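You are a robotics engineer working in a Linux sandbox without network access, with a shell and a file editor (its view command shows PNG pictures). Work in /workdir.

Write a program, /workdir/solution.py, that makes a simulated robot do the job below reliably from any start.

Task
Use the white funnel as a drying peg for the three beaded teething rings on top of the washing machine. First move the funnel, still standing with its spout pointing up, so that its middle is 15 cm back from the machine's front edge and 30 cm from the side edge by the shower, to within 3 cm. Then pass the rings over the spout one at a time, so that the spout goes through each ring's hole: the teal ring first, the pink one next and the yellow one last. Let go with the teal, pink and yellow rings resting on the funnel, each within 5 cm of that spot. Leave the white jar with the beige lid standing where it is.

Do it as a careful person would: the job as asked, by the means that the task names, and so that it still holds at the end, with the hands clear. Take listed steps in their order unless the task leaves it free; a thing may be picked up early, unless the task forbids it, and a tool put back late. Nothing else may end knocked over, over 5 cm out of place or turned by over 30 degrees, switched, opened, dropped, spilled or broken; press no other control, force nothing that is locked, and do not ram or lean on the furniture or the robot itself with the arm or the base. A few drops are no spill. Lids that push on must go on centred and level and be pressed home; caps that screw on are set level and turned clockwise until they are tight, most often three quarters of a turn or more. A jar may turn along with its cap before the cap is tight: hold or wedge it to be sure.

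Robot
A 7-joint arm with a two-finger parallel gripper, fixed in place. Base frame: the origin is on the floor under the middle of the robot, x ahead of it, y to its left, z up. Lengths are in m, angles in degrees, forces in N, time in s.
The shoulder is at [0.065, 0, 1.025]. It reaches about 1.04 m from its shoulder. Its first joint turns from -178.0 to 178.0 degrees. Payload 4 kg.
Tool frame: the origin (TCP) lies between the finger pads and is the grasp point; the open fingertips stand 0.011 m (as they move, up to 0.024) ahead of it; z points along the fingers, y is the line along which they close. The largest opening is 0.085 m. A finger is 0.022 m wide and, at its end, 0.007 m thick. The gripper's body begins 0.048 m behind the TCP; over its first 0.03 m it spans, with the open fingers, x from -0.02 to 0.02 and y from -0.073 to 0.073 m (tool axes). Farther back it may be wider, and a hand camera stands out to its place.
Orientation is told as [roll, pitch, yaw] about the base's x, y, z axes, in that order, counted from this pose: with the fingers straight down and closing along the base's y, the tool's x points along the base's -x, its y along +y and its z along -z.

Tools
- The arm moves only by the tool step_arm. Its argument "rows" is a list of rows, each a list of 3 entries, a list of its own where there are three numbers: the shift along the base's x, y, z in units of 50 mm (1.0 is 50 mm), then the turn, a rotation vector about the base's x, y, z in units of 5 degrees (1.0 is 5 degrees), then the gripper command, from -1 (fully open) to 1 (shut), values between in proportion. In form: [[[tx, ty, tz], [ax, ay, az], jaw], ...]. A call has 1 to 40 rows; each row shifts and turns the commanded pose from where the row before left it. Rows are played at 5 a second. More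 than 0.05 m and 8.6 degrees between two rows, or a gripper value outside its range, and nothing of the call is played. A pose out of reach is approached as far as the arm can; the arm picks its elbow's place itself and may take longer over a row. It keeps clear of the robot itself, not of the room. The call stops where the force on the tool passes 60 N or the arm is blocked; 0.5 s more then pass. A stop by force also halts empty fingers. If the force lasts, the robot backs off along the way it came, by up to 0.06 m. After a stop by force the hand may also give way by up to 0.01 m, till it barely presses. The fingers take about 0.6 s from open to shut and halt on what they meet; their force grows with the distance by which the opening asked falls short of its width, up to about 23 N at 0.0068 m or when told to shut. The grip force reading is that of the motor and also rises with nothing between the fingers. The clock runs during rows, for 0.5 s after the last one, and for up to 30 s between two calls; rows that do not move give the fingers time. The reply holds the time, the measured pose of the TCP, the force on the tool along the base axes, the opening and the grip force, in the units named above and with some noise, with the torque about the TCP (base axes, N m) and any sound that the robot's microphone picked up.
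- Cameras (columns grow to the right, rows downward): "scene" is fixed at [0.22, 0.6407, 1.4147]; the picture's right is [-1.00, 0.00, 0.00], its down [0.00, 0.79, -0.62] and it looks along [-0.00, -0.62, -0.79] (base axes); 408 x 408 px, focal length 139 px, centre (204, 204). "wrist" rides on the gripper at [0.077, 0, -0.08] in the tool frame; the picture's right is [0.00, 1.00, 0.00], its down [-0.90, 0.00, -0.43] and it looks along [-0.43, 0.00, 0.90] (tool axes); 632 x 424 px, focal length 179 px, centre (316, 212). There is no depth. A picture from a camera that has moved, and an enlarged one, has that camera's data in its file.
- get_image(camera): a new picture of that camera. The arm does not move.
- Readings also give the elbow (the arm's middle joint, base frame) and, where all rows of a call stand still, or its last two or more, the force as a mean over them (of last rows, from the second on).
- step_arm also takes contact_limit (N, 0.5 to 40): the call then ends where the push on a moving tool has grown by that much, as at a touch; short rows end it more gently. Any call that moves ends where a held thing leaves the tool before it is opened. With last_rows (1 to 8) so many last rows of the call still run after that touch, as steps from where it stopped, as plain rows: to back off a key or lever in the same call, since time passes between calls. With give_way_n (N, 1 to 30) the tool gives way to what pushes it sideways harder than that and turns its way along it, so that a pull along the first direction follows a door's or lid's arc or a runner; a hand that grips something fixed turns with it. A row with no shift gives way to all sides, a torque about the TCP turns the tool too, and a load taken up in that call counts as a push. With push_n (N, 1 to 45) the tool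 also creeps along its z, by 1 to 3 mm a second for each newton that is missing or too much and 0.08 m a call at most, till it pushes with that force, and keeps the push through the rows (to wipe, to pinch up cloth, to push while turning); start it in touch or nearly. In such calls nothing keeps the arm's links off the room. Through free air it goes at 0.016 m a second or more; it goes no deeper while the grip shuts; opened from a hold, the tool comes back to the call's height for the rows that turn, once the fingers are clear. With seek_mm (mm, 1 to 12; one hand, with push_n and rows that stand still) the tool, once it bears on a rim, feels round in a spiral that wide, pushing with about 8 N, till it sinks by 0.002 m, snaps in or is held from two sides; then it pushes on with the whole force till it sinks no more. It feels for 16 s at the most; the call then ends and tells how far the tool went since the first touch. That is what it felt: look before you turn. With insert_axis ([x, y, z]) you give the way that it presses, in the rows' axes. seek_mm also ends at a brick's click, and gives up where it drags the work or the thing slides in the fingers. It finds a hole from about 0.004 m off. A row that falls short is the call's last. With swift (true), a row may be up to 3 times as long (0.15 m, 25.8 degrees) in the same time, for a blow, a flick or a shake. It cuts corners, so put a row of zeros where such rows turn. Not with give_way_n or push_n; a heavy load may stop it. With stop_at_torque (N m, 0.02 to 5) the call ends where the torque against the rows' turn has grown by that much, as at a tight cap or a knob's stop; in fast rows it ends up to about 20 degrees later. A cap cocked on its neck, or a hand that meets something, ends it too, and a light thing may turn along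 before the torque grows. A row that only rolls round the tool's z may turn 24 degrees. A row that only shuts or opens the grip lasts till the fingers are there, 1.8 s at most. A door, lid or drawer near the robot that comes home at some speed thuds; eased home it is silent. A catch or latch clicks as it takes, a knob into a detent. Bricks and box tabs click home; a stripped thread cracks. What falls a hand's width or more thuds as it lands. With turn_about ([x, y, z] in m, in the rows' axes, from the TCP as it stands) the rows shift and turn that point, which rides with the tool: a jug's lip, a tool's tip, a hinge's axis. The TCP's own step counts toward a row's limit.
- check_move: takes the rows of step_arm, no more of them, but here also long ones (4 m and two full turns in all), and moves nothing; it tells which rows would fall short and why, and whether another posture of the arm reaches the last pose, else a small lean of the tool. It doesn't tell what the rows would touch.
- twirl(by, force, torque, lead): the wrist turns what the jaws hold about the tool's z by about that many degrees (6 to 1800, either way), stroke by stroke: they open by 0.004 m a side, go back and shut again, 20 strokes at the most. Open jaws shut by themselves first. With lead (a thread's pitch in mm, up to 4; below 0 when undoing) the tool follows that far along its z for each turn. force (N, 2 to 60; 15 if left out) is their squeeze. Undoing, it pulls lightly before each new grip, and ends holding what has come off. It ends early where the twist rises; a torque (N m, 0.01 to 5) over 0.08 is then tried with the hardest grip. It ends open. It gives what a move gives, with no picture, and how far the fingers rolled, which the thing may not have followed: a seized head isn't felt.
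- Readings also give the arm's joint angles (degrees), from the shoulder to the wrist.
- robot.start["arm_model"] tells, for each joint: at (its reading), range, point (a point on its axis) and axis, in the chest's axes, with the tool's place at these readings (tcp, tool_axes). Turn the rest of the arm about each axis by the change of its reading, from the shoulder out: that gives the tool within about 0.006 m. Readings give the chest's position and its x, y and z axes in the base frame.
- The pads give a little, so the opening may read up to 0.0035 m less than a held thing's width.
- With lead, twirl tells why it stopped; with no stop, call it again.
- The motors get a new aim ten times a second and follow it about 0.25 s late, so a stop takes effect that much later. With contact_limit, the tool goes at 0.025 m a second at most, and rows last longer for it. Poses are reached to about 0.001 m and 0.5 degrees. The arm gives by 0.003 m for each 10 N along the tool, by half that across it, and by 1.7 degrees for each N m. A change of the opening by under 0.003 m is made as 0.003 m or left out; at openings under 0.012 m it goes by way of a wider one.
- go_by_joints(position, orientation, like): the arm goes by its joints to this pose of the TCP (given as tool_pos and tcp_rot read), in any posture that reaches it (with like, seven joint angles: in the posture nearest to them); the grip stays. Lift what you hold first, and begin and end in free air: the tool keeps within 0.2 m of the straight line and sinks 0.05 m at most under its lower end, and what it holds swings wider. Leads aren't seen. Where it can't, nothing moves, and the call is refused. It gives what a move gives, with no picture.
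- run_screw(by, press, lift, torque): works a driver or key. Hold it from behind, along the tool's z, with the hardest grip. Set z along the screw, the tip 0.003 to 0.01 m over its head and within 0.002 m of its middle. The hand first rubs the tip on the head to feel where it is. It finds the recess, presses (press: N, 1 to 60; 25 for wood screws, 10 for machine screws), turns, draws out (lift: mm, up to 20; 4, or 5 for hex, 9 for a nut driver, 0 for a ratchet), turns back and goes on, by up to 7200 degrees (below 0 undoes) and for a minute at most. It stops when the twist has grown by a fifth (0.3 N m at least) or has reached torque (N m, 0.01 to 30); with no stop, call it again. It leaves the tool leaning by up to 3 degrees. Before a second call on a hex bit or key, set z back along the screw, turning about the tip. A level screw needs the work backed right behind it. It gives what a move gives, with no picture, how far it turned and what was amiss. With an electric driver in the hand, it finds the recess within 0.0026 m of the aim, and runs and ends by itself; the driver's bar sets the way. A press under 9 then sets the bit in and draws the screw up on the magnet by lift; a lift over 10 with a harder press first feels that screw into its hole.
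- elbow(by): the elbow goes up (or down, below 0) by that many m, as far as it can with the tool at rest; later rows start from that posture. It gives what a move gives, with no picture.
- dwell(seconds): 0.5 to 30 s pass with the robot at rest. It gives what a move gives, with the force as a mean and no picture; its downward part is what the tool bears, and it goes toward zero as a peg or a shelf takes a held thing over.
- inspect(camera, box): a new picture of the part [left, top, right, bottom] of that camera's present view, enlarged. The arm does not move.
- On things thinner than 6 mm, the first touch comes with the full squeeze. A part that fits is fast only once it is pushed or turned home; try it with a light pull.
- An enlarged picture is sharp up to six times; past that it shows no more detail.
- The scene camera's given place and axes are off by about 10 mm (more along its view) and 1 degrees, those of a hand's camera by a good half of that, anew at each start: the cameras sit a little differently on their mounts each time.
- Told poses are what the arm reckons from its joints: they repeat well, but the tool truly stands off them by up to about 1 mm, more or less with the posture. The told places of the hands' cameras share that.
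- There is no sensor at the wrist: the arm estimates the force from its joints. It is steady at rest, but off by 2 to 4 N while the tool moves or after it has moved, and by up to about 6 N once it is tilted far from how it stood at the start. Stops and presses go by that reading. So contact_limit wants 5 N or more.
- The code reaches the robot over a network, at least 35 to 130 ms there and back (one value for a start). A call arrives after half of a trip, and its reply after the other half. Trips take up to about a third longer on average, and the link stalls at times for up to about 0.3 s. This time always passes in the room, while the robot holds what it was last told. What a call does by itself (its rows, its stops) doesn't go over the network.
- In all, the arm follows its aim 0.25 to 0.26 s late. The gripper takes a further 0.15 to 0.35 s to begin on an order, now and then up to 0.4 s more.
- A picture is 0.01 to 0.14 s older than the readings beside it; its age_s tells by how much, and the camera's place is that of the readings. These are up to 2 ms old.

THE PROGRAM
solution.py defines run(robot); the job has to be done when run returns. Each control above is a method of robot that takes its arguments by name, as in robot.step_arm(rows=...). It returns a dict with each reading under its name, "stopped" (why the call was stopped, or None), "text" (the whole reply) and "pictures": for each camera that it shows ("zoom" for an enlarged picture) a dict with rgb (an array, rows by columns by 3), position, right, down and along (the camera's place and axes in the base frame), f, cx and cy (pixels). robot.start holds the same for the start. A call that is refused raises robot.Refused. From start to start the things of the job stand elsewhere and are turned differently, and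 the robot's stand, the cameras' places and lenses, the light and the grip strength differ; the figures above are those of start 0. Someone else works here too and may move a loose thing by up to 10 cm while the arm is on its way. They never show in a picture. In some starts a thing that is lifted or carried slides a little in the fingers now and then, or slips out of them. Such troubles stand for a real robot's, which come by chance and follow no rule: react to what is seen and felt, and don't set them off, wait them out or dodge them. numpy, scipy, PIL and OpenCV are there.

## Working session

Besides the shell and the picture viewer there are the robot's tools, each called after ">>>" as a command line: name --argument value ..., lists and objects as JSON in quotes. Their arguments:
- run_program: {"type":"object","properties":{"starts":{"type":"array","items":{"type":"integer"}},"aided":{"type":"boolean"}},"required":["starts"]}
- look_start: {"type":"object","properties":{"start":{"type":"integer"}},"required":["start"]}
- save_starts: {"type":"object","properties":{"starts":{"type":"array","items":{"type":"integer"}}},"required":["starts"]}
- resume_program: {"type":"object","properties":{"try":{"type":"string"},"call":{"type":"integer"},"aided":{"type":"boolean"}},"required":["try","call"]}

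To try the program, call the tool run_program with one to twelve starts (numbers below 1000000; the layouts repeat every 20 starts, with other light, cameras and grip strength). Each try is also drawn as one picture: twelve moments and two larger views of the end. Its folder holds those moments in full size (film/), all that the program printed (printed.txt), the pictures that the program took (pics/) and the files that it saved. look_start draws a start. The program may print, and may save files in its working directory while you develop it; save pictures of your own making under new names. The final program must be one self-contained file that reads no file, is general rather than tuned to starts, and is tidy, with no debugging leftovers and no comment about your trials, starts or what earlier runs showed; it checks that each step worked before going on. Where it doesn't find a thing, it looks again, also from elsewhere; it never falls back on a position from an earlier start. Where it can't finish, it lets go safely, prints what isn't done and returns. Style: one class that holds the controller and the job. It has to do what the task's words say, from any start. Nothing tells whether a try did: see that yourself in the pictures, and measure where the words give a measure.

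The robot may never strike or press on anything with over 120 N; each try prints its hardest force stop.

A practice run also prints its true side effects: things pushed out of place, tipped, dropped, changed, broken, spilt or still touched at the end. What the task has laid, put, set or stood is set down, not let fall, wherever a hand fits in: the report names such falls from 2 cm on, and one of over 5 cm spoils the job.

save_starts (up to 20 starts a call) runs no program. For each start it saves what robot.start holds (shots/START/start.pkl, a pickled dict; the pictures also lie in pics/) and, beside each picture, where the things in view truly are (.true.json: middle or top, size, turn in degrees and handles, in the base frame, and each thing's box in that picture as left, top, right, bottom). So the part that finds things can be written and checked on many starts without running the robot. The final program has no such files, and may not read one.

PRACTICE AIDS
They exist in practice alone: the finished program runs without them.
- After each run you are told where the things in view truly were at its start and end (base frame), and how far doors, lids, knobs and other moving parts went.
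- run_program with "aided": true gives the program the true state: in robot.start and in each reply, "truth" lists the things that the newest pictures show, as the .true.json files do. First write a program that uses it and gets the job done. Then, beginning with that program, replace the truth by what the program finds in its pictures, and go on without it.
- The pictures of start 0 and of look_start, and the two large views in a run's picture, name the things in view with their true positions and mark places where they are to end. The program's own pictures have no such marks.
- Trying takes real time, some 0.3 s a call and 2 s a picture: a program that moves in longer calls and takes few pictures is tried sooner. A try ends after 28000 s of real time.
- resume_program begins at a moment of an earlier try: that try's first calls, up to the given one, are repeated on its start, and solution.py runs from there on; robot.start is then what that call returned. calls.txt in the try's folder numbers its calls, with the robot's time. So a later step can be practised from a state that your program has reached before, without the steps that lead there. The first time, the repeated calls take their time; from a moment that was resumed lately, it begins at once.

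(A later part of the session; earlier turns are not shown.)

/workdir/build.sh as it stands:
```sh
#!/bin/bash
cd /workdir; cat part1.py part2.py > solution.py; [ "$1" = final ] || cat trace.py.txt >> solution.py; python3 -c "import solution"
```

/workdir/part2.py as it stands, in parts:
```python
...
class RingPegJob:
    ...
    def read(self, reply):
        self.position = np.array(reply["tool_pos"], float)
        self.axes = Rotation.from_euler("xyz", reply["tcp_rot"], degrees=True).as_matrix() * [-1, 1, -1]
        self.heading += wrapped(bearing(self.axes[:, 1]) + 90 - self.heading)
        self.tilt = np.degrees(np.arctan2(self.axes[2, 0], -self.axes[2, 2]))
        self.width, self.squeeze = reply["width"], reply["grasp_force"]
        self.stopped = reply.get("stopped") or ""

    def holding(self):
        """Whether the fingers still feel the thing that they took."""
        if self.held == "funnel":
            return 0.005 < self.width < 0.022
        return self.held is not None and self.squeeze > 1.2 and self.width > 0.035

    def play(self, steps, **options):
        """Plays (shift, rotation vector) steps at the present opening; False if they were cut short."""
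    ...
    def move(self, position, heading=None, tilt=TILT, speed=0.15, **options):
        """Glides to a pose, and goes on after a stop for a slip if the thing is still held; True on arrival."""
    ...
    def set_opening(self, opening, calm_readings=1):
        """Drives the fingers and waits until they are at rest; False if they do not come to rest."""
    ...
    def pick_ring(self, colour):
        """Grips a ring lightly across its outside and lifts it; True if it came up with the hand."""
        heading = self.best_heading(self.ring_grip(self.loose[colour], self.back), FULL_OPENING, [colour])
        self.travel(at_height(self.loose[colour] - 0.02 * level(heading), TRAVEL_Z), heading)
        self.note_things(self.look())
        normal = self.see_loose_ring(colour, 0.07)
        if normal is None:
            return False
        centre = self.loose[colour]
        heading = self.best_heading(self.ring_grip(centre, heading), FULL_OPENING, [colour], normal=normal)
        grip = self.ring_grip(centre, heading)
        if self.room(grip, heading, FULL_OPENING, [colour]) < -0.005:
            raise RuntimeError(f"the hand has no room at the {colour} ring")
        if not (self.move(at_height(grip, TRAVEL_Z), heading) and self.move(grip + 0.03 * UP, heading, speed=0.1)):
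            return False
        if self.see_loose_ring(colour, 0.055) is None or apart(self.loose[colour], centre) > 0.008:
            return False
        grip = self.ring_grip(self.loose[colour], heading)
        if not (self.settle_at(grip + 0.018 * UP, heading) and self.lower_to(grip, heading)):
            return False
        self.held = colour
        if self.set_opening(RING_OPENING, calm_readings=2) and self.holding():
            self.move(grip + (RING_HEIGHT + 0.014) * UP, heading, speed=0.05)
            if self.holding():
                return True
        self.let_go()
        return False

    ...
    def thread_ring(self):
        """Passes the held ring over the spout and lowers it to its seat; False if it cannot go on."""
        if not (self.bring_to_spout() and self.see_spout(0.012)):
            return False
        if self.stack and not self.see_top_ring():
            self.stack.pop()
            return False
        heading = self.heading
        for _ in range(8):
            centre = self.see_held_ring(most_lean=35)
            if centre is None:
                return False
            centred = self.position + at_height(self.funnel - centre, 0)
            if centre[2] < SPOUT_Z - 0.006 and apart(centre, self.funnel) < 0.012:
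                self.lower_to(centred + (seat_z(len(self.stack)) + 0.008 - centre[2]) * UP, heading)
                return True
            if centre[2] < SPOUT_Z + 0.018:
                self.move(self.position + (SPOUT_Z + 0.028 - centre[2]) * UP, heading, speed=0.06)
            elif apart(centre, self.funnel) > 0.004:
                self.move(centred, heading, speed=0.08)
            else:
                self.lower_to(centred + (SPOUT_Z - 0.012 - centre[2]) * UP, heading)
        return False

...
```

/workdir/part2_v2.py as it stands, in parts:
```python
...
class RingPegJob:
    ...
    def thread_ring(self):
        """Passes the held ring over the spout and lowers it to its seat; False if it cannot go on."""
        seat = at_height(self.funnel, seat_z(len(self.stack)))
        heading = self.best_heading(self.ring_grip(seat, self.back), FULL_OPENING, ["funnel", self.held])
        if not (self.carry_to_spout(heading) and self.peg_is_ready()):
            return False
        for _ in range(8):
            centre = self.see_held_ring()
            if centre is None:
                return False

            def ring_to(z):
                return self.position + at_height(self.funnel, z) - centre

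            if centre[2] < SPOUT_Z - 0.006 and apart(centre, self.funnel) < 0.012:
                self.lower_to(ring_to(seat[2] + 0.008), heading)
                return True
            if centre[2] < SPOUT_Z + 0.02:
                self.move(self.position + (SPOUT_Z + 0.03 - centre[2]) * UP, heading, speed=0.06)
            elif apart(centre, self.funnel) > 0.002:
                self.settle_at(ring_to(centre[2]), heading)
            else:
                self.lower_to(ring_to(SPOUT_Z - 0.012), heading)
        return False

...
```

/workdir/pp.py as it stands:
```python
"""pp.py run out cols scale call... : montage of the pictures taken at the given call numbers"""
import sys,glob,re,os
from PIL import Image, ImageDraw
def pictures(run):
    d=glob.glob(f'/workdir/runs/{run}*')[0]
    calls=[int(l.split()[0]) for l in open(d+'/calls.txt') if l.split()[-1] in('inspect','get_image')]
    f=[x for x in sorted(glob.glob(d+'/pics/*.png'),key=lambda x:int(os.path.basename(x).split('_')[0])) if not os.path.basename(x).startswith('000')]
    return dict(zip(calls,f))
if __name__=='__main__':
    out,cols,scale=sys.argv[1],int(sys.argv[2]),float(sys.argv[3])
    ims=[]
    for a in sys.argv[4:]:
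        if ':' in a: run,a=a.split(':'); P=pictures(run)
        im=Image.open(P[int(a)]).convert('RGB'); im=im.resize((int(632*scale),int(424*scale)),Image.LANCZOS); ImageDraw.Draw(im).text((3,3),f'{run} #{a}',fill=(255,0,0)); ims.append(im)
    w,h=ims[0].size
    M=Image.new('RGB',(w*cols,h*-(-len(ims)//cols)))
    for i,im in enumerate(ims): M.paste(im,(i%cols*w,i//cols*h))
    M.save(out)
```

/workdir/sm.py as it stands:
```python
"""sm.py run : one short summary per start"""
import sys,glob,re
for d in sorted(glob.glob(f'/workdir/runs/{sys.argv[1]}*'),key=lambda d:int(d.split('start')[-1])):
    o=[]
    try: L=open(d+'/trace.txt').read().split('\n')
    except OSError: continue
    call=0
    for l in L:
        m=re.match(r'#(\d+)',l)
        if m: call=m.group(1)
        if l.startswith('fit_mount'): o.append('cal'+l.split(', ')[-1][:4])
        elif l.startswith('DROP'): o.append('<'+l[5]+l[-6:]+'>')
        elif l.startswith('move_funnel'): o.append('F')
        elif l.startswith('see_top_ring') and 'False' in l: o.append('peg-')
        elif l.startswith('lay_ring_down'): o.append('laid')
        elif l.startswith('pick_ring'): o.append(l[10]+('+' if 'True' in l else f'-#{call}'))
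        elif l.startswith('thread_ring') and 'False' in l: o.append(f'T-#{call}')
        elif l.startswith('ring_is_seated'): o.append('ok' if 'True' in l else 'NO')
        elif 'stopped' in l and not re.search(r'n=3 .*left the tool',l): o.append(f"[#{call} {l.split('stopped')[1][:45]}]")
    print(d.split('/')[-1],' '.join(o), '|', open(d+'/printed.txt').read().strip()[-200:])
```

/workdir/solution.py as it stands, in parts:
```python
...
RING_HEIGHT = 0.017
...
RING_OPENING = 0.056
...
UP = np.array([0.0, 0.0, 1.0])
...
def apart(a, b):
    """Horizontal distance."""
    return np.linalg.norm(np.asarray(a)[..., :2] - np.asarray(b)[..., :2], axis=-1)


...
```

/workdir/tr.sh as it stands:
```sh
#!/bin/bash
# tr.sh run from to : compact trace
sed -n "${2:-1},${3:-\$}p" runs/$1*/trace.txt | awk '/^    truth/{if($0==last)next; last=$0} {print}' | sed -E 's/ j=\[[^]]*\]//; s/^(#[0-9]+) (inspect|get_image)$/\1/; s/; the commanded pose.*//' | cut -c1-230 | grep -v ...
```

>>> run_program --starts '[40,41,43,52,55,46]' --aided true

```text
start 40: the program ran to its end; ended at 315 s after 232 calls; force stops 0; side effects: teether tipped; teether was dropped, not set down; teether was dropped, not set down; picture: runs/013_start40/film.png
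truly, at the start (base frame, m): funnel middle [0.614, 0.384, 0.912], turned -44.0 degrees; washer top top [0.5, 0.363, 0.85], turned -45.0 degrees; teething ring middle [0.317, 0.477, 0.858], turned 135.0 degrees; teething ring middle [0.416, 0.607, 0.858], turned -176.0 degrees; teething ring middle [0.382, 0.327, 0.858], turned -45.0 degrees; scent bead jar middle [0.69, 0.246, 0.917], turned -112.0 degrees
truly, at the end (base frame, m): funnel middle [0.501, 0.35, 0.912], turned -43.0 degrees; teething ring middle [0.5, 0.351, 0.918], turned 62.0 degrees; teething ring middle [0.5, 0.352, 0.935], turned 15.0 degrees; teething ring middle [0.501, 0.349, 0.952], turned -89.0 degrees; scent bead jar middle [0.69, 0.246, 0.917], turned -112.0 degrees; jar lid middle [0.69, 0.246, 0.991], turned -112.0 degrees; washer program dial middle [0.377, 0.24, 0.783], turned to 0.0 degrees (shut 0.0, open 310.0); toilet roll middle [0.713, 0.541, 1.172], turned -25.0 degrees; toilet roll middle [0.609, 0.636, 1.172], turned -72.0 degrees
truly, parts that move: washer program dial turns from 0 (shut) to 310 (open) degrees: 0 at the start, 0 to 0 on the way, 0 at the end; detergent drawer slides from 0 (shut) to 170 (open) mm: 0 at the start, 0 to 0 on the way, 0 at the end; washer door turns from 0 (shut) to 125 (open) degrees: 0 at the start, 0 to 0 on the way, 0 at the end
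Done: the funnel is 11 mm from its spot and bears the rings in the order teal, pink, yellow.

start 41: the program ran to its end; ended at 258 s after 200 calls; force stops 0; side effects: teether tipped; teether tipped; teether on the floor; teether was dropped, not set down; teether was dropped, not set down; teether was dropped, not set down; picture: runs/013_start41/film.png
truly, at the start (base frame, m): funnel middle [0.559, 0.198, 0.912], turned 141.0 degrees; washer top top [0.535, 0.327, 0.85], turned -45.0 degrees; teething ring middle [0.309, 0.388, 0.858], turned -50.0 degrees; teething ring middle [0.406, 0.559, 0.858], turned -53.0 degrees; teething ring middle [0.434, 0.385, 0.858], turned 55.0 degrees; scent bead jar middle [0.669, 0.11, 0.917], turned -36.0 degrees; detergent drawer middle [0.338, 0.429, 0.764], slid to 0.0 (shut 0.0, open 0.17); washer program dial middle [0.412, 0.205, 0.783], turned to 0.0 degrees (shut 0.0, open 310.0)
truly, at the end (base frame, m): funnel middle [0.546, 0.309, 0.912], turned 141.0 degrees; washer top top [0.535, 0.327, 0.85], turned -45.0 degrees; teething ring middle [0.546, 0.309, 0.918], turned -144.0 degrees; teething ring middle [0.543, 0.313, 0.935], turned 143.0 degrees; scent bead jar middle [0.669, 0.11, 0.917], turned -36.0 degrees; toilet roll middle [0.644, 0.6, 1.172], turned -72.0 degrees; toilet roll middle [0.651, 0.594, 1.027], turned -41.0 degrees; toilet roll middle [0.748, 0.506, 1.172], turned -25.0 degrees; toilet roll middle [0.561, 0.687, 0.929], turned -135.0 degrees; detergent drawer middle [0.338, 0.429, 0.764], slid to 0.0 (shut 0.0, open 0.17); toilet roll middle [0.737, 0.517, 1.027], turned 53.0 degrees; toilet roll middle [0.654, 0.6, 0.929], turned -88.0 degrees
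truly, parts that move: detergent drawer slides from 0 (shut) to 170 (open) mm: 0 at the start, 0 to 0 on the way, 0 at the end; washer program dial turns from 0 (shut) to 310 (open) degrees: 0 at the start, 0 to 0 on the way, 0 at the end; washer door turns from 0 (shut) to 125 (open) degrees: 0 at the start, 0 to 0 on the way, 0 at the end
Stopped: not seen on the top: yellow. Not in place: yellow.

start 43: the program ran to its end; ended at 380 s after 265 calls; force stops 0; side effects: teether tipped; teether tipped; teether was dropped, not set down; teething ring was let fall 12 cm into its place; picture: runs/013_start43/film.png
truly, at the start (base frame, m): funnel middle [0.508, 0.291, 0.912], turned -126.0 degrees; washer top top [0.5, 0.363, 0.85], turned -45.0 degrees; teething ring middle [0.292, 0.496, 0.858], turned -176.0 degrees; teething ring middle [0.472, 0.559, 0.858], turned -29.0 degrees; teething ring middle [0.39, 0.433, 0.858], turned -25.0 degrees; scent bead jar middle [0.684, 0.325, 0.917], turned 9.0 degrees; detergent drawer middle [0.302, 0.464, 0.764], slid to 0.0 (shut 0.0, open 0.17); washer program dial middle [0.377, 0.24, 0.783], turned to 0.0 degrees (shut 0.0, open 310.0)
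truly, at the end (base frame, m): funnel middle [0.506, 0.349, 0.912], turned -122.0 degrees; washer top top [0.5, 0.363, 0.85], turned -45.0 degrees; teething ring middle [0.505, 0.35, 0.918], turned 44.0 degrees; teething ring middle [0.504, 0.351, 0.935], turned -174.0 degrees; teething ring middle [0.474, 0.425, 0.882], turned -91.0 degrees; scent bead jar middle [0.684, 0.325, 0.917], turned 9.0 degrees; toilet roll middle [0.615, 0.629, 1.027], turned -41.0 degrees; toilet roll middle [0.526, 0.723, 0.929], turned -135.0 degrees; toilet roll middle [0.702, 0.552, 1.027], turned 53.0 degrees; toilet roll middle [0.618, 0.635, 0.929], turned -88.0 degrees; jar lid middle [0.684, 0.325, 0.991], turned 9.0 degrees
truly, parts that move: detergent drawer slides from 0 (shut) to 170 (open) mm: 0 at the start, 0 to 0 on the way, 0 at the end; washer program dial turns from 0 (shut) to 310 (open) degrees: 0 at the start, 0 to 0 on the way, 0 at the end; washer door turns from 0 (shut) to 125 (open) degrees: 0 at the start, 0 to 0 on the way, 0 at the end
Stopped: not seen on the top: yellow. Not in place: yellow.

start 52: the program ran to its end; ended at 321 s after 254 calls; force stops 0; side effects: teether tipped; teether tipped; teether was dropped, not set down; teether was dropped, not set down; teether was dropped, not set down; picture: runs/013_start52/film.png
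truly, at the start (base frame, m): funnel middle [0.646, 0.122, 0.912], turned 134.0 degrees; washer top top [0.5, 0.292, 0.85], turned -45.0 degrees; teething ring middle [0.274, 0.423, 0.858], turned 165.0 degrees; teething ring middle [0.441, 0.396, 0.858], turned 124.0 degrees; teething ring middle [0.361, 0.279, 0.858], turned 141.0 degrees; scent bead jar middle [0.606, 0.352, 0.917], turned 48.0 degrees; jar lid middle [0.606, 0.352, 0.991], turned 48.0 degrees; washer program dial middle [0.377, 0.169, 0.783], turned to 0.0 degrees (shut 0.0, open 310.0); detergent drawer middle [0.302, 0.393, 0.764], slid to 0.0 (shut 0.0, open 0.17)
truly, at the end (base frame, m): funnel middle [0.496, 0.288, 0.912], turned 128.0 degrees; washer top top [0.5, 0.292, 0.85], turned -45.0 degrees; teething ring middle [0.495, 0.289, 0.918], turned 84.0 degrees; teething ring middle [0.496, 0.287, 0.935], turned 97.0 degrees; teething ring middle [0.496, 0.289, 0.952], turned -33.0 degrees; scent bead jar middle [0.606, 0.352, 0.917], turned 48.0 degrees; jar lid middle [0.606, 0.352, 0.991], turned 48.0 degrees; washer program dial middle [0.377, 0.169, 0.783], turned to 0.0 degrees (shut 0.0, open 310.0); toilet roll middle [0.712, 0.471, 1.172], turned -25.0 degrees; toilet roll middle [0.609, 0.565, 1.172], turned -72.0 degrees
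truly, parts that move: washer program dial turns from 0 (shut) to 310 (open) degrees: 0 at the start, 0 to 0 on the way, 0 at the end; detergent drawer slides from 0 (shut) to 170 (open) mm: 0 at the start, 0 to 0 on the way, 0 at the end; washer door turns from 0 (shut) to 125 (open) degrees: 0 at the start, 0 to 0 on the way, 0 at the end
Done: the funnel is 1 mm from its spot and bears the rings in the order teal, pink, yellow.

start 55: the program ran to its end; ended at 789 s after 646 calls; force stops 0; side effects: teether tipped; picture: runs/013_start55/film.png
truly, at the start (base frame, m): funnel middle [0.505, 0.204, 0.912], turned 44.0 degrees; washer top top [0.394, 0.327, 0.85], turned -45.0 degrees; teething ring middle [0.181, 0.433, 0.858], turned -106.0 degrees; teething ring middle [0.254, 0.545, 0.858], turned -175.0 degrees; teething ring middle [0.297, 0.269, 0.858], turned 147.0 degrees; scent bead jar middle [0.508, 0.382, 0.917], turned 41.0 degrees; jar lid middle [0.508, 0.382, 0.991], turned 41.0 degrees; washer program dial middle [0.271, 0.205, 0.783], turned to 0.0 degrees (shut 0.0, open 310.0); toilet roll middle [0.674, 0.431, 1.027], turned 147.0 degrees; toilet roll middle [0.758, 0.348, 1.027], turned -119.0 degrees; toilet roll middle [0.606, 0.506, 1.172], turned -25.0 degrees; toilet roll middle [0.596, 0.517, 1.027], turned 53.0 degrees; toilet roll middle [0.672, 0.432, 0.929], turned 100.0 degrees; toilet roll middle [0.591, 0.515, 0.929], turned 6.0 degrees
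truly, at the end (base frame, m): funnel middle [0.396, 0.318, 0.912], turned 43.0 degrees; washer top top [0.394, 0.327, 0.85], turned -45.0 degrees; teething ring middle [0.273, 0.388, 0.882], turned 96.0 degrees; teething ring middle [0.254, 0.545, 0.858], turned -175.0 degrees; teething ring middle [0.297, 0.269, 0.858], turned 147.0 degrees; scent bead jar middle [0.508, 0.382, 0.917], turned 41.0 degrees; jar lid middle [0.508, 0.382, 0.991], turned 41.0 degrees; washer program dial middle [0.271, 0.205, 0.783], turned to 0.0 degrees (shut 0.0, open 310.0); toilet roll middle [0.509, 0.594, 1.027], turned -41.0 degrees; toilet roll middle [0.512, 0.6, 0.929], turned -88.0 degrees; toilet roll middle [0.503, 0.6, 1.172], turned -72.0 degrees; toilet roll middle [0.42, 0.687, 0.929], turned -135.0 degrees; toilet roll middle [0.596, 0.517, 1.027], turned 53.0 degrees; toilet roll middle [0.591, 0.515, 0.929], turned 6.0 degrees; toilet roll middle [0.606, 0.506, 1.172], turned -25.0 degrees; toilet roll middle [0.674, 0.431, 1.027], turned 147.0 degrees
truly, parts that move: washer program dial turns from 0 (shut) to 310 (open) degrees: 0 at the start, 0 to 0 on the way, 0 at the end; washer door turns from 0 (shut) to 125 (open) degrees: 0 at the start, 0 to 0 on the way, 0 at the end
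Stopped: too many tries came to nothing. Not in place: teal, pink, yellow.

start 46: the program ran to its end; ended at 465 s after 324 calls; force stops 0; side effects: teether tipped; teether tipped; teether was dropped, not set down; teething ring was let fall 9 cm into its place; picture: runs/013_start46/film.png
truly, at the start (base frame, m): funnel middle [0.416, 0.179, 0.912], turned 141.0 degrees; washer top top [0.394, 0.327, 0.85], turned -45.0 degrees; teething ring middle [0.206, 0.467, 0.858], turned -47.0 degrees; teething ring middle [0.35, 0.559, 0.858], turned -2.0 degrees; teething ring middle [0.264, 0.372, 0.858], turned -93.0 degrees; scent bead jar middle [0.6, 0.264, 0.917], turned 102.0 degrees; jar lid middle [0.6, 0.264, 0.991], turned 102.0 degrees; toilet roll middle [0.674, 0.431, 1.027], turned 147.0 degrees; toilet roll middle [0.606, 0.506, 1.172], turned -25.0 degrees; toilet roll middle [0.758, 0.348, 1.027], turned -119.0 degrees; toilet roll middle [0.596, 0.517, 1.027], turned 53.0 degrees; toilet roll middle [0.672, 0.432, 0.929], turned 100.0 degrees; washer program dial middle [0.271, 0.205, 0.783], turned to 0.0 degrees (shut 0.0, open 310.0); toilet roll middle [0.76, 0.353, 0.929], turned -166.0 degrees; toilet roll middle [0.591, 0.515, 0.929], turned 6.0 degrees; toilet roll middle [0.503, 0.6, 1.172], turned -72.0 degrees
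truly, at the end (base frame, m): funnel middle [0.392, 0.322, 0.912], turned 144.0 degrees; teething ring middle [0.39, 0.324, 0.918], turned 69.0 degrees; teething ring middle [0.39, 0.322, 0.935], turned -69.0 degrees; teething ring middle [0.39, 0.322, 0.953], turned -115.0 degrees; scent bead jar middle [0.6, 0.264, 0.917], turned 102.0 degrees; jar lid middle [0.6, 0.264, 0.991], turned 102.0 degrees; washer program dial middle [0.271, 0.205, 0.783], turned to 0.0 degrees (shut 0.0, open 310.0); toilet roll middle [0.606, 0.506, 1.172], turned -25.0 degrees; toilet roll middle [0.503, 0.6, 1.172], turned -72.0 degrees
truly, parts that move: washer program dial turns from 0 (shut) to 310 (open) degrees: 0 at the start, 0 to 0 on the way, 0 at the end; detergent drawer slides from 0 (shut) to 170 (open) mm: 0 at the start, 0 to 0 on the way, 0 at the end; washer door turns from 0 (shut) to 125 (open) degrees: 0 at the start, 0 to 0 on the way, 0 at the end
Done: the funnel is 2 mm from its spot and bears the rings in the order teal, pink, yellow.
```

```bash
cd /workdir && python3 sm.py 013 | sed -E 's/ in row [0-9]+: the held thing left the tool; the ?/L/g' | cut -c1-420; python3 - <<'EOF'
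import glob,re,numpy as np
# where dropped rings came to rest, in top coordinates relative to the funnel (right, back)
for d in sorted(glob.glob('/workdir/runs/013*')):
    L=open(d+'/trace.txt').read().split('\n')
    for i,l in enumerate(L):
        if l.startswith('DROP'):
            t=[x for x in L[i:] if x.startswith('    truth')]
            print(d[-7:],l,t[1][10:])
EOF
n=$(grep -n "^DROP" runs/013_start55/trace.txt | head -1 | cut -d: -f1); ./tr.sh 013_start55 $((n+22)) $((n+85)) | grep -v "^best_head\|^note_things\|n=3 .*w=0.08" | sed -E 's/ teet\[[^]]*0.858\]\/0//g' | cut -c1-150
```

```text
013_start40 cal1) F t+ <t 0.036> T-#49 NO F t+ ok p+ <p 0.049> T-#132 NO p+ ok y+ <y 0.045> T-#194 NO y+ ok | Done: the funnel is 11 mm from its spot and bears the rings in the order teal, pink, yellow.
013_start41 cal0.99 F t+ <t 0.038> T-#50 NO t+ ok p+ <p 0.041> T-#114 NO p+ ok y+ <y 0.053> T-#177 NO | Stopped: not seen on the top: yellow. Not in place: yellow.
013_start43 cal0.99 F t-#31 t+ <t 0.047> T-#57 NO [#77 L] t-#80 t+ laid F t+ ok p+ <p 0.052> T-#180 NO p+ ok y+ <y 0.050> T-#242 NO | Stopped: not seen on the top: yellow. Not in place: yellow.
013_start46 cal0.99 F t+ <t 0.050> T-#48 NO t+ [#72  in row 4: the force on the tool changed by a] laid F t+ [#113 L] T-#114 NO t+ ok p+ [#168 L] T-#170 NO p+ <p 0.051> T-#201 NO p+ ok y+ <y 0.043> T-#263 NO [#287 L] y-#290 y+ ok | Done: the funnel is 2 mm from its spot and bears the rings in the order teal, pink, yellow.
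013_start52 cal0.91 F t+ <t 0.038> T-#49 NO t+ ok p+ <p 0.047> T-#114 NO p+ ok y+ <y 0.055> T-#177 NO y+ laid F y+ ok | Done: the funnel is 1 mm from its spot and bears the rings in the order teal, pink, yellow.
013_start55 cal0.93 F t+ <t 0.047> T-#50 NO t-#75 t+ [#107  in row 2: the force on the tool changed by a] [#108  in row 2: the force on the tool changed by a] laid t+ [#142  in row 2: the force on the tool changed by a] [#143  in row 2: the force on the tool changed by a] laid t+ [#178  in row 2: the force on the tool changed by a] [#179  in row 2: the force on the tool changed by a] laid t+ [#212  in row 2: the forc
start40 DROP teal at 0.036 funn[0.512, 0.337, 0.912]/0 teet[0.457, 0.494, 0.858]/180 teet[0.416, 0.607, 0.858]/0 teet[0.382, 0.327, 0.858]/0
start40 DROP pink at 0.049 funn[0.5, 0.358, 0.912]/0 teet[0.498, 0.359, 0.918]/175 teet[0.51, 0.495, 0.858]/0 teet[0.382, 0.327, 0.858]/0
start40 DROP yellow at 0.045 funn[0.501, 0.353, 0.912]/0 teet[0.5, 0.354, 0.918]/175 teet[0.5, 0.355, 0.935]/5 teet[0.496, 0.44, 0.867]/14
start41 DROP teal at 0.038 funn[0.544, 0.31, 0.912]/0 teet[0.473, 0.416, 0.869]/160 teet[0.406, 0.559, 0.858]/0 teet[0.433, 0.384, 0.858]/0
start41 DROP pink at 0.041 funn[0.544, 0.31, 0.912]/0 teet[0.544, 0.309, 0.918]/178 teet[0.471, 0.423, 0.869]/160 teet[0.432, 0.383, 0.858]/0
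start41 DROP yellow at 0.053 funn[0.546, 0.309, 0.912]/0 teet[0.546, 0.309, 0.918]/179 teet[0.543, 0.313, 0.935]/179 teet[0.423, -1.37, 0.008]/0
start43 DROP teal at 0.047 funn[0.501, 0.356, 0.912]/0 teet[0.46, 0.386, 0.881]/53 teet[0.472, 0.559, 0.858]/0 teet[0.39, 0.433, 0.858]/0
start43 DROP pink at 0.052 funn[0.506, 0.35, 0.912]/0 teet[0.504, 0.351, 0.918]/4 teet[0.402, 0.419, 0.875]/180 teet[0.39, 0.433, 0.858]/0
start43 DROP yellow at 0.050 funn[0.506, 0.349, 0.912]/0 teet[0.505, 0.35, 0.918]/5 teet[0.504, 0.351, 0.935]/175 teet[0.474, 0.425, 0.882]/90
start46 DROP teal at 0.050 funn[0.407, 0.3, 0.912]/0 teet[0.364, 0.329, 0.881]/52 teet[0.35, 0.559, 0.858]/0 teet[0.264, 0.372, 0.858]/0
start46 DROP pink at 0.051 funn[0.392, 0.323, 0.912]/0 teet[0.39, 0.325, 0.918]/7 teet[0.321, 0.466, 0.858]/180 teet[0.264, 0.372, 0.858]/0
start46 DROP yellow at 0.043 funn[0.392, 0.322, 0.912]/0 teet[0.39, 0.324, 0.918]/7 teet[0.391, 0.322, 0.935]/173 teet[0.281, 0.446, 0.858]/180
start52 DROP teal at 0.038 funn[0.511, 0.28, 0.912]/0 teet[0.4, 0.296, 0.87]/160 teet[0.441, 0.396, 0.858]/0 teet[0.358, 0.278, 0.858]/0
start52 DROP pink at 0.047 funn[0.512, 0.281, 0.912]/0 teet[0.508, 0.282, 0.918]/169 teet[0.392, 0.315, 0.858]/180 teet[0.339, 0.266, 0.858]/0
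start52 DROP yellow at 0.055 funn[0.514, 0.279, 0.912]/0 teet[0.513, 0.28, 0.918]/177 teet[0.514, 0.278, 0.935]/177 teet[0.454, 0.317, 0.874]/32
start55 DROP teal at 0.047 funn[0.396, 0.318, 0.912]/0 teet[0.323, 0.35, 0.882]/90 teet[0.254, 0.545, 0.858]/0 teet[0.297, 0.269, 0.858]/0
    truth funn[0.396, 0.318, 0.912]/0 teet[0.323, 0.35, 0.882]/90
spot_funnel() -> ([0.3964, 0.3188, 0.975], 1.064)
#59 t=81.3 n=6 [0.3964, 0.1339, 1.1801] [-0.1, 19.9, -134.7] F[-2.2, 0.1, 1.3] w=0.0851 g=0.1  
spot_funnel() -> ([0.395, 0.3188, 0.975], 0.8163)
#62 t=84.4 n=11 [0.1986, 0.3314, 1.1797] [0.0, 19.9, -134.7] F[-1.8, -2.3, 1.5] w=0.0851 g=0.2  
spot_funnel() -> ([0.3971, 0.3181, 0.975], 0.7767)
#65 t=86.8 n=7 [0.3683, 0.3023, 1.18] [0.1, 20.1, -135.1] F[-0.9, 0.0, 0.4] w=0.0851 g=0.0  
spot_funnel() -> ([0.3964, 0.3188, 0.975], 0.7438)
#68 t=89.4 n=8 [0.4964, 0.1483, 1.1797] [0.0, 20.1, -134.6] F[-2.0, 1.0, 0.7] w=0.0851 g=0.1  
spot_funnel() -> ([0.3957, 0.3181, 0.975], 0.9175)
survey() -> None
#70 t=93.6 n=17 [0.3198, 0.3465, 1.0378] [0.2, 19.9, -55.9] F[-2.1, -0.7, 0.5] w=0.0851 g=0.1  
fit_ring(teal, [0.3093, 0.3631, 0.8585]) -> {centre=[0.3219, 0.353, 0.9018] normal=[0.9489, -0.0763, 0.3061] n=(115, 180) s=1}
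#73 t=101.6 n=27 [0.3193, 0.3528, 1.0374] [-0.2, 20.0, 177.7] F[-0.6, 0.9, 0.9] w=0.0851 g=0.0  
#74 t=103.3 n=6 [0.3189, 0.3535, 0.9426] [0.0, 19.9, 177.4] F[-0.7, 1.3, 1.5] w=0.0851 g=0.0  
fit_ring(teal, [0.3219, 0.353, 0.8998]) -> None
pick_ring(teal) -> False
#76 t=106.2 n=5 [0.3191, 0.3529, 1.037] [0.0, 19.9, 177.4] F[-0.7, 0.3, -0.4] w=0.0851 g=0.1  
#77 t=109.0 n=11 [0.2839, 0.2187, 1.1799] [-0.1, 20.3, -134.7] F[-0.9, -0.5, 0.4] w=0.0851 g=0.0  
spot_funnel() -> ([0.3971, 0.3181, 0.975], 1.048)
#80 t=111.2 n=6 [0.3966, 0.1333, 1.18] [0.0, 19.8, -134.9] F[-0.8, 0.1, 1.2] w=0.0851 g=0.1  
```

```bash
cd /workdir && t(){ n=$(grep -n "^#$2 " runs/$1/trace.txt | cut -d: -f1); m=$(grep -n "^#$3 " runs/$1/trace.txt | cut -d: -f1); echo "== $1"; ./tr.sh $1 $n $m | grep -v "^best_head\|^note_things" | sed -E 's/ teet\[[^]]*0.858\]\/0//g'| cut -c1-160; }; t 013_start46 106 114; t 013_start46 160 170; t 013_start46 280 290;  t 013_start46 62 74; t 013_start43 72 80; python3 pp.py v/a.png 3 0.55 013_start55:57 72 75 013_start43:249 $(grep inspect runs/013_start46/calls.txt | awk '$1>58' | head -2 | cut -d' ' -f1 | sed '1s/^/013_start46:/')
```

```text
== 013_start46
#106 t=150.9 n=2 [0.3646, 0.4478, 0.889] [0.0, 20.0, -119.4] F[0.8, 0.7, 1.8] w=0.0852 g=0.0  
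#107 t=152.5 n=4c [0.3641, 0.4478, 0.871] [0.1, 20.0, -119.4] F[1.3, 0.4, -0.1] w=0.0852 g=0.0  
#108 t=154.3 n=3 [0.3635, 0.4478, 0.8726] [0.0, 20.0, -119.9] F[-0.4, -0.6, 2.6] w=0.0576 g=3.1  
#109 t=155.6 n=3 [0.3636, 0.4478, 0.8726] [0.0, 20.0, -119.9] F[-0.4, -0.6, 2.7] w=0.0576 g=3.5  
#110 t=156.8 n=3 [0.3636, 0.4478, 0.8726] [0.0, 20.0, -119.9] F[-0.3, -0.5, 2.6] w=0.0576 g=3.4  
#111 t=158.7 n=4 [0.3636, 0.4478, 0.901] [-0.1, 20.0, -119.5] F[1.0, -0.4, 0.3] w=0.054 g=21.9  
pick_ring(teal) -> True
    truth funn[0.391, 0.324, 0.912]/0 teet[0.365, 0.451, 0.886]/0
fit_ring(teal, [0.3651, 0.4504, 0.8883], [0.8706, -0.4919, -0.0016], 0.8182) -> {centre=[0.3659, 0.4509, 0.8876] normal=[0.0166, -0.0204, 0.9997] n=(237, 237) s
#113 t=159.6 n=25 [0.3634, 0.4481, 0.9012] [-0.1, 20.0, -120.1] F[0.7, -0.2, 0.8] w=0.0564 g=0.0 stopped in row 1: the held thing left the tool
#114 t=160.8 n=3 [0.3634, 0.4481, 0.9012] [-0.1, 20.0, -120.0] F[0.7, -0.3, 1.0] w=0.0564 g=0.1  
== 013_start46
    truth funn[0.391, 0.324, 0.912]/0 teet[0.391, 0.324, 0.918]/0
fit_ring(pink, [0.3501, 0.56, 0.8585]) -> {centre=[0.35, 0.5598, 0.8609] normal=[-0.0012, -0.0175, 0.9998] n=(285, 285) s=1}
#161 t=226.1 n=3 [0.3502, 0.5565, 0.8889] [0.0, 20.1, -81.1] F[1.6, 0.7, 1.8] w=0.0852 g=0.1  
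#162 t=227.7 n=4c [0.3509, 0.557, 0.8714] [0.0, 20.1, -81.1] F[0.0, 0.8, 0.7] w=0.0852 g=0.0  
#163 t=229.8 n=3 [0.3515, 0.5568, 0.8736] [0.4, 20.1, -81.0] F[0.1, -1.0, 3.8] w=0.0576 g=7.9  
#164 t=231.0 n=3 [0.3513, 0.5571, 0.8735] [0.2, 19.9, -81.1] F[1.1, -1.4, 4.0] w=0.058 g=7.5  
#165 t=232.2 n=3 [0.3514, 0.5571, 0.8735] [0.1, 19.9, -81.1] F[-0.2, -1.8, 4.5] w=0.058 g=6.7  
#166 t=233.6 n=4 [0.3501, 0.5571, 0.9002] [-0.1, 19.8, -81.2] F[1.0, 0.4, 0.4] w=0.058 g=6.4  
pick_ring(pink) -> True
    truth funn[0.391, 0.324, 0.912]/0 teet[0.391, 0.324, 0.918]/0 teet[0.35, 0.56, 0.885]/0
fit_ring(pink, [0.3496, 0.5601, 0.8875], [0.9881, 0.1536, -0.0016], 0.8788) -> {centre=[0.3495, 0.5606, 0.8871] normal=[-0.0413, -0.0395, 0.9984] n=(261, 267) s
#168 t=239.1 n=32 [0.3302, 0.4362, 0.8997] [0.0, 20.2, 145.7] F[0.5, -0.5, -0.5] w=0.0572 g=4.2 stopped in row 24: the held thing left the tool
#169 t=240.2 n=3 [0.3304, 0.4364, 0.8997] [0.0, 20.2, 145.7] F[0.4, -0.4, 0.4] w=0.0556 g=0.1 stopped in row 3: the held thing left the tool
#170 t=241.5 n=3 [0.3303, 0.4364, 0.8997] [0.0, 20.2, 145.7] F[0.4, -0.5, 0.4] w=0.0556 g=0.0  
== 013_start46
#280 t=404.1 n=3 [0.2799, 0.4445, 0.8719] [-0.2, 20.1, -116.0] F[0.0, 0.3, 1.9] w=0.0576 g=3.2 stopped in row 1: the held thing left the tool
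#281 t=406.0 n=3 [0.2799, 0.4446, 0.8718] [0.0, 20.1, -116.0] F[1.0, -0.6, 1.1] w=0.0576 g=2.9  
#282 t=408.0 n=3 [0.2796, 0.4445, 0.8718] [0.0, 20.0, -116.0] F[0.4, -0.1, 1.6] w=0.0572 g=7.0 stopped in row 3: the held thing left the tool
#283 t=408.9 n=3 [0.2794, 0.4445, 0.8722] [0.0, 20.0, -115.9] F[0.3, 0.2, 1.2] w=0.0628 g=15.7 stopped in row 3: the held thing left the tool
#284 t=410.1 n=3 [0.2797, 0.4443, 0.8731] [0.0, 20.1, -116.0] F[0.7, -0.3, 3.0] w=0.0576 g=3.3  
#285 t=411.3 n=3 [0.2797, 0.4443, 0.8731] [0.0, 20.1, -116.0] F[0.8, -0.3, 3.0] w=0.0576 g=3.2  
#286 t=412.5 n=3 [0.2797, 0.4443, 0.8731] [0.0, 20.1, -116.0] F[0.7, -0.3, 2.9] w=0.0576 g=3.3  
#287 t=414.0 n=4 [0.28, 0.4441, 0.9012] [0.0, 20.0, -116.0] F[2.0, 1.9, 0.4] w=0.0564 g=0.1 stopped in row 4: the held thing left the tool
#288 t=415.2 n=3 [0.28, 0.4441, 0.9012] [0.0, 20.0, -116.0] F[1.9, 2.0, 0.5] w=0.0564 g=0.1  
#289 t=417.0 n=3 [0.28, 0.4441, 0.9012] [0.0, 20.0, -116.0] F[2.1, 2.0, 0.4] w=0.0852 g=0.0  
#290 t=418.3 n=3 [0.28, 0.4441, 0.9012] [0.0, 20.0, -116.0] F[2.0, 1.9, 0.5] w=0.0852 g=0.0  
== 013_start46
#62 t=91.8 n=7 [0.3626, 0.3309, 0.925] [0.1, 20.1, 148.0] F[0.7, -0.7, 0.6] w=0.0848 g=0.1  
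    truth funn[0.407, 0.3, 0.912]/0 teet[0.364, 0.329, 0.881]/52
fit_ring(teal, [0.3652, 0.3291, 0.8817]) -> {centre=[0.3646, 0.3291, 0.8824] normal=[-0.6687, 0.4404, 0.5991] n=(188, 191) s=1}
#64 t=94.3 n=3 [0.3622, 0.3308, 0.9106] [0.1, 20.1, 148.0] F[0.7, 1.3, 0.3] w=0.0848 g=0.0  
#65 t=95.9 n=4c [0.3625, 0.3307, 0.8929] [0.1, 20.1, 148.0] F[1.1, 1.6, 2.1] w=0.0848 g=0.2  
#66 t=98.0 n=3 [0.3626, 0.3308, 0.8951] [-0.2, 19.6, 147.9] F[0.0, -0.1, 4.2] w=0.0584 g=7.3  
#67 t=99.2 n=3 [0.3626, 0.3308, 0.8951] [-0.2, 19.6, 147.8] F[0.0, 0.0, 3.9] w=0.0588 g=7.6  
#68 t=100.4 n=3 [0.3626, 0.3308, 0.8951] [-0.2, 19.6, 147.8] F[0.0, -0.1, 3.7] w=0.0584 g=7.8  
#69 t=101.8 n=4 [0.3614, 0.3314, 0.9231] [-0.1, 20.0, 147.9] F[0.8, -1.3, -0.6] w=0.0584 g=7.1  
pick_ring(teal) -> True
free_place(teal) -> [0.3641, 0.4516, 0.8585]
#70 t=104.1 n=8 [0.3612, 0.4528, 0.9224] [0.1, 20.5, 148.5] F[0.6, 0.2, -0.7] w=0.0584 g=7.3  
carry_ring([0.3616, 0.4532, 0.8742], -31.45) -> True
#71 t=105.1 n=2 [0.3624, 0.4527, 0.9042] [0.1, 19.6, 149.0] F[0.1, 0.9, 0.8] w=0.0584 g=7.1  
#72 t=106.8 n=6c [0.3624, 0.4533, 0.8926] [0.0, 20.0, 148.4] F[1.1, -0.1, -0.4] w=0.0584 g=6.7 stopped in row 4: the force on the tool changed by as much as was
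#73 t=108.4 n=4c [0.3605, 0.4528, 0.8754] [0.0, 20.0, 148.4] F[2.6, -0.9, 1.4] w=0.0584 g=6.9  
#74 t=110.0 n=3 [0.3605, 0.4528, 0.8754] [0.0, 20.0, 148.4] F[2.2, -0.8, 0.9] w=0.0852 g=0.0  
== 013_start43
#72 t=104.2 n=2 [0.4582, 0.3863, 0.9115] [0.0, 19.9, 148.4] F[-0.7, -0.4, -1.0] w=0.0852 g=0.0  
#73 t=105.8 n=4c [0.4574, 0.3863, 0.8938] [0.0, 20.4, 148.3] F[-0.5, 0.0, -0.6] w=0.0852 g=0.0  
#74 t=107.9 n=3 [0.4576, 0.3868, 0.8962] [-0.1, 20.4, 148.3] F[-0.8, -0.6, 3.3] w=0.058 g=10.7  
#75 t=109.8 n=3 [0.4576, 0.3868, 0.8961] [-0.2, 20.4, 148.2] F[-0.4, -0.3, 3.1] w=0.0585 g=10.1  
#76 t=111.0 n=3 [0.4576, 0.3868, 0.896] [-0.2, 20.4, 148.2] F[-0.6, -0.7, 3.1] w=0.0585 g=9.3  
#77 t=112.4 n=4 [0.4576, 0.3863, 0.9228] [0.3, 20.0, 148.9] F[0.3, -0.1, -1.4] w=0.0553 g=0.1 stopped in row 4: the held thing left the tool
#78 t=113.6 n=3 [0.4576, 0.3863, 0.9228] [0.3, 20.0, 148.9] F[0.4, -0.1, -1.4] w=0.0553 g=0.0  
#79 t=115.2 n=3 [0.4576, 0.3863, 0.9228] [0.3, 20.0, 148.9] F[0.4, -0.1, -1.5] w=0.0852 g=0.0  
#80 t=116.5 n=3 [0.4576, 0.3863, 0.9228] [0.3, 20.0, 148.9] F[0.4, -0.2, -1.4] w=0.0852 g=0.1  
```

View /workdir/v/a.png

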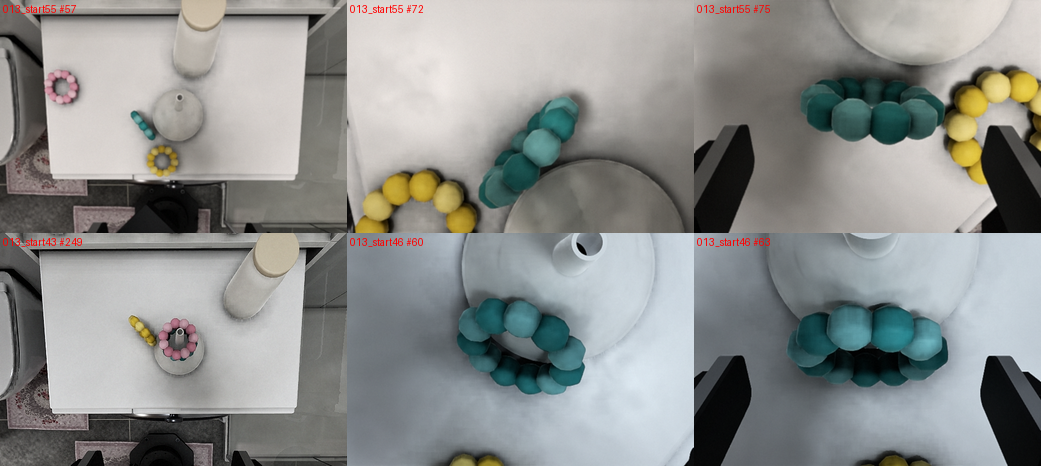

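```bash
cd /workdir && export OMP_NUM_THREADS=1 OPENBLAS_NUM_THREADS=1 && cp part2.py part2_v3.py && ./build.sh && python3 - <<'EOF'
s=open('solution.py').read()
def rep(a,b,n=1):
    global s
    assert s.count(a)==n,(s.count(a),a)
    s=s.replace(a,b)
rep('''        if self.set_opening(RING_OPENING, calm_readings=2) and self.holding():
            self.move(grip + (RING_HEIGHT + 0.014) * UP, heading, speed=0.05)
''','''        self.opening = 0.06
        self.play([(np.zeros(3), np.zeros(3))] * 3)
        self.opening = 0.0
        self.move(grip + 0.004 * UP, heading)
        if self.set_opening(0.0) and self.holding():
            self.move(grip + (RING_HEIGHT + 0.018) * UP, heading, speed=0.05)
''')
rep('self.squeeze > 1.2 and self.width > 0.035','self.width > 0.03')
rep('apart(centre, self.funnel) > 0.004','apart(centre, self.funnel) > 0.002')
open('solution.py','w').write(s)
EOF
```

```text
(no output)
```

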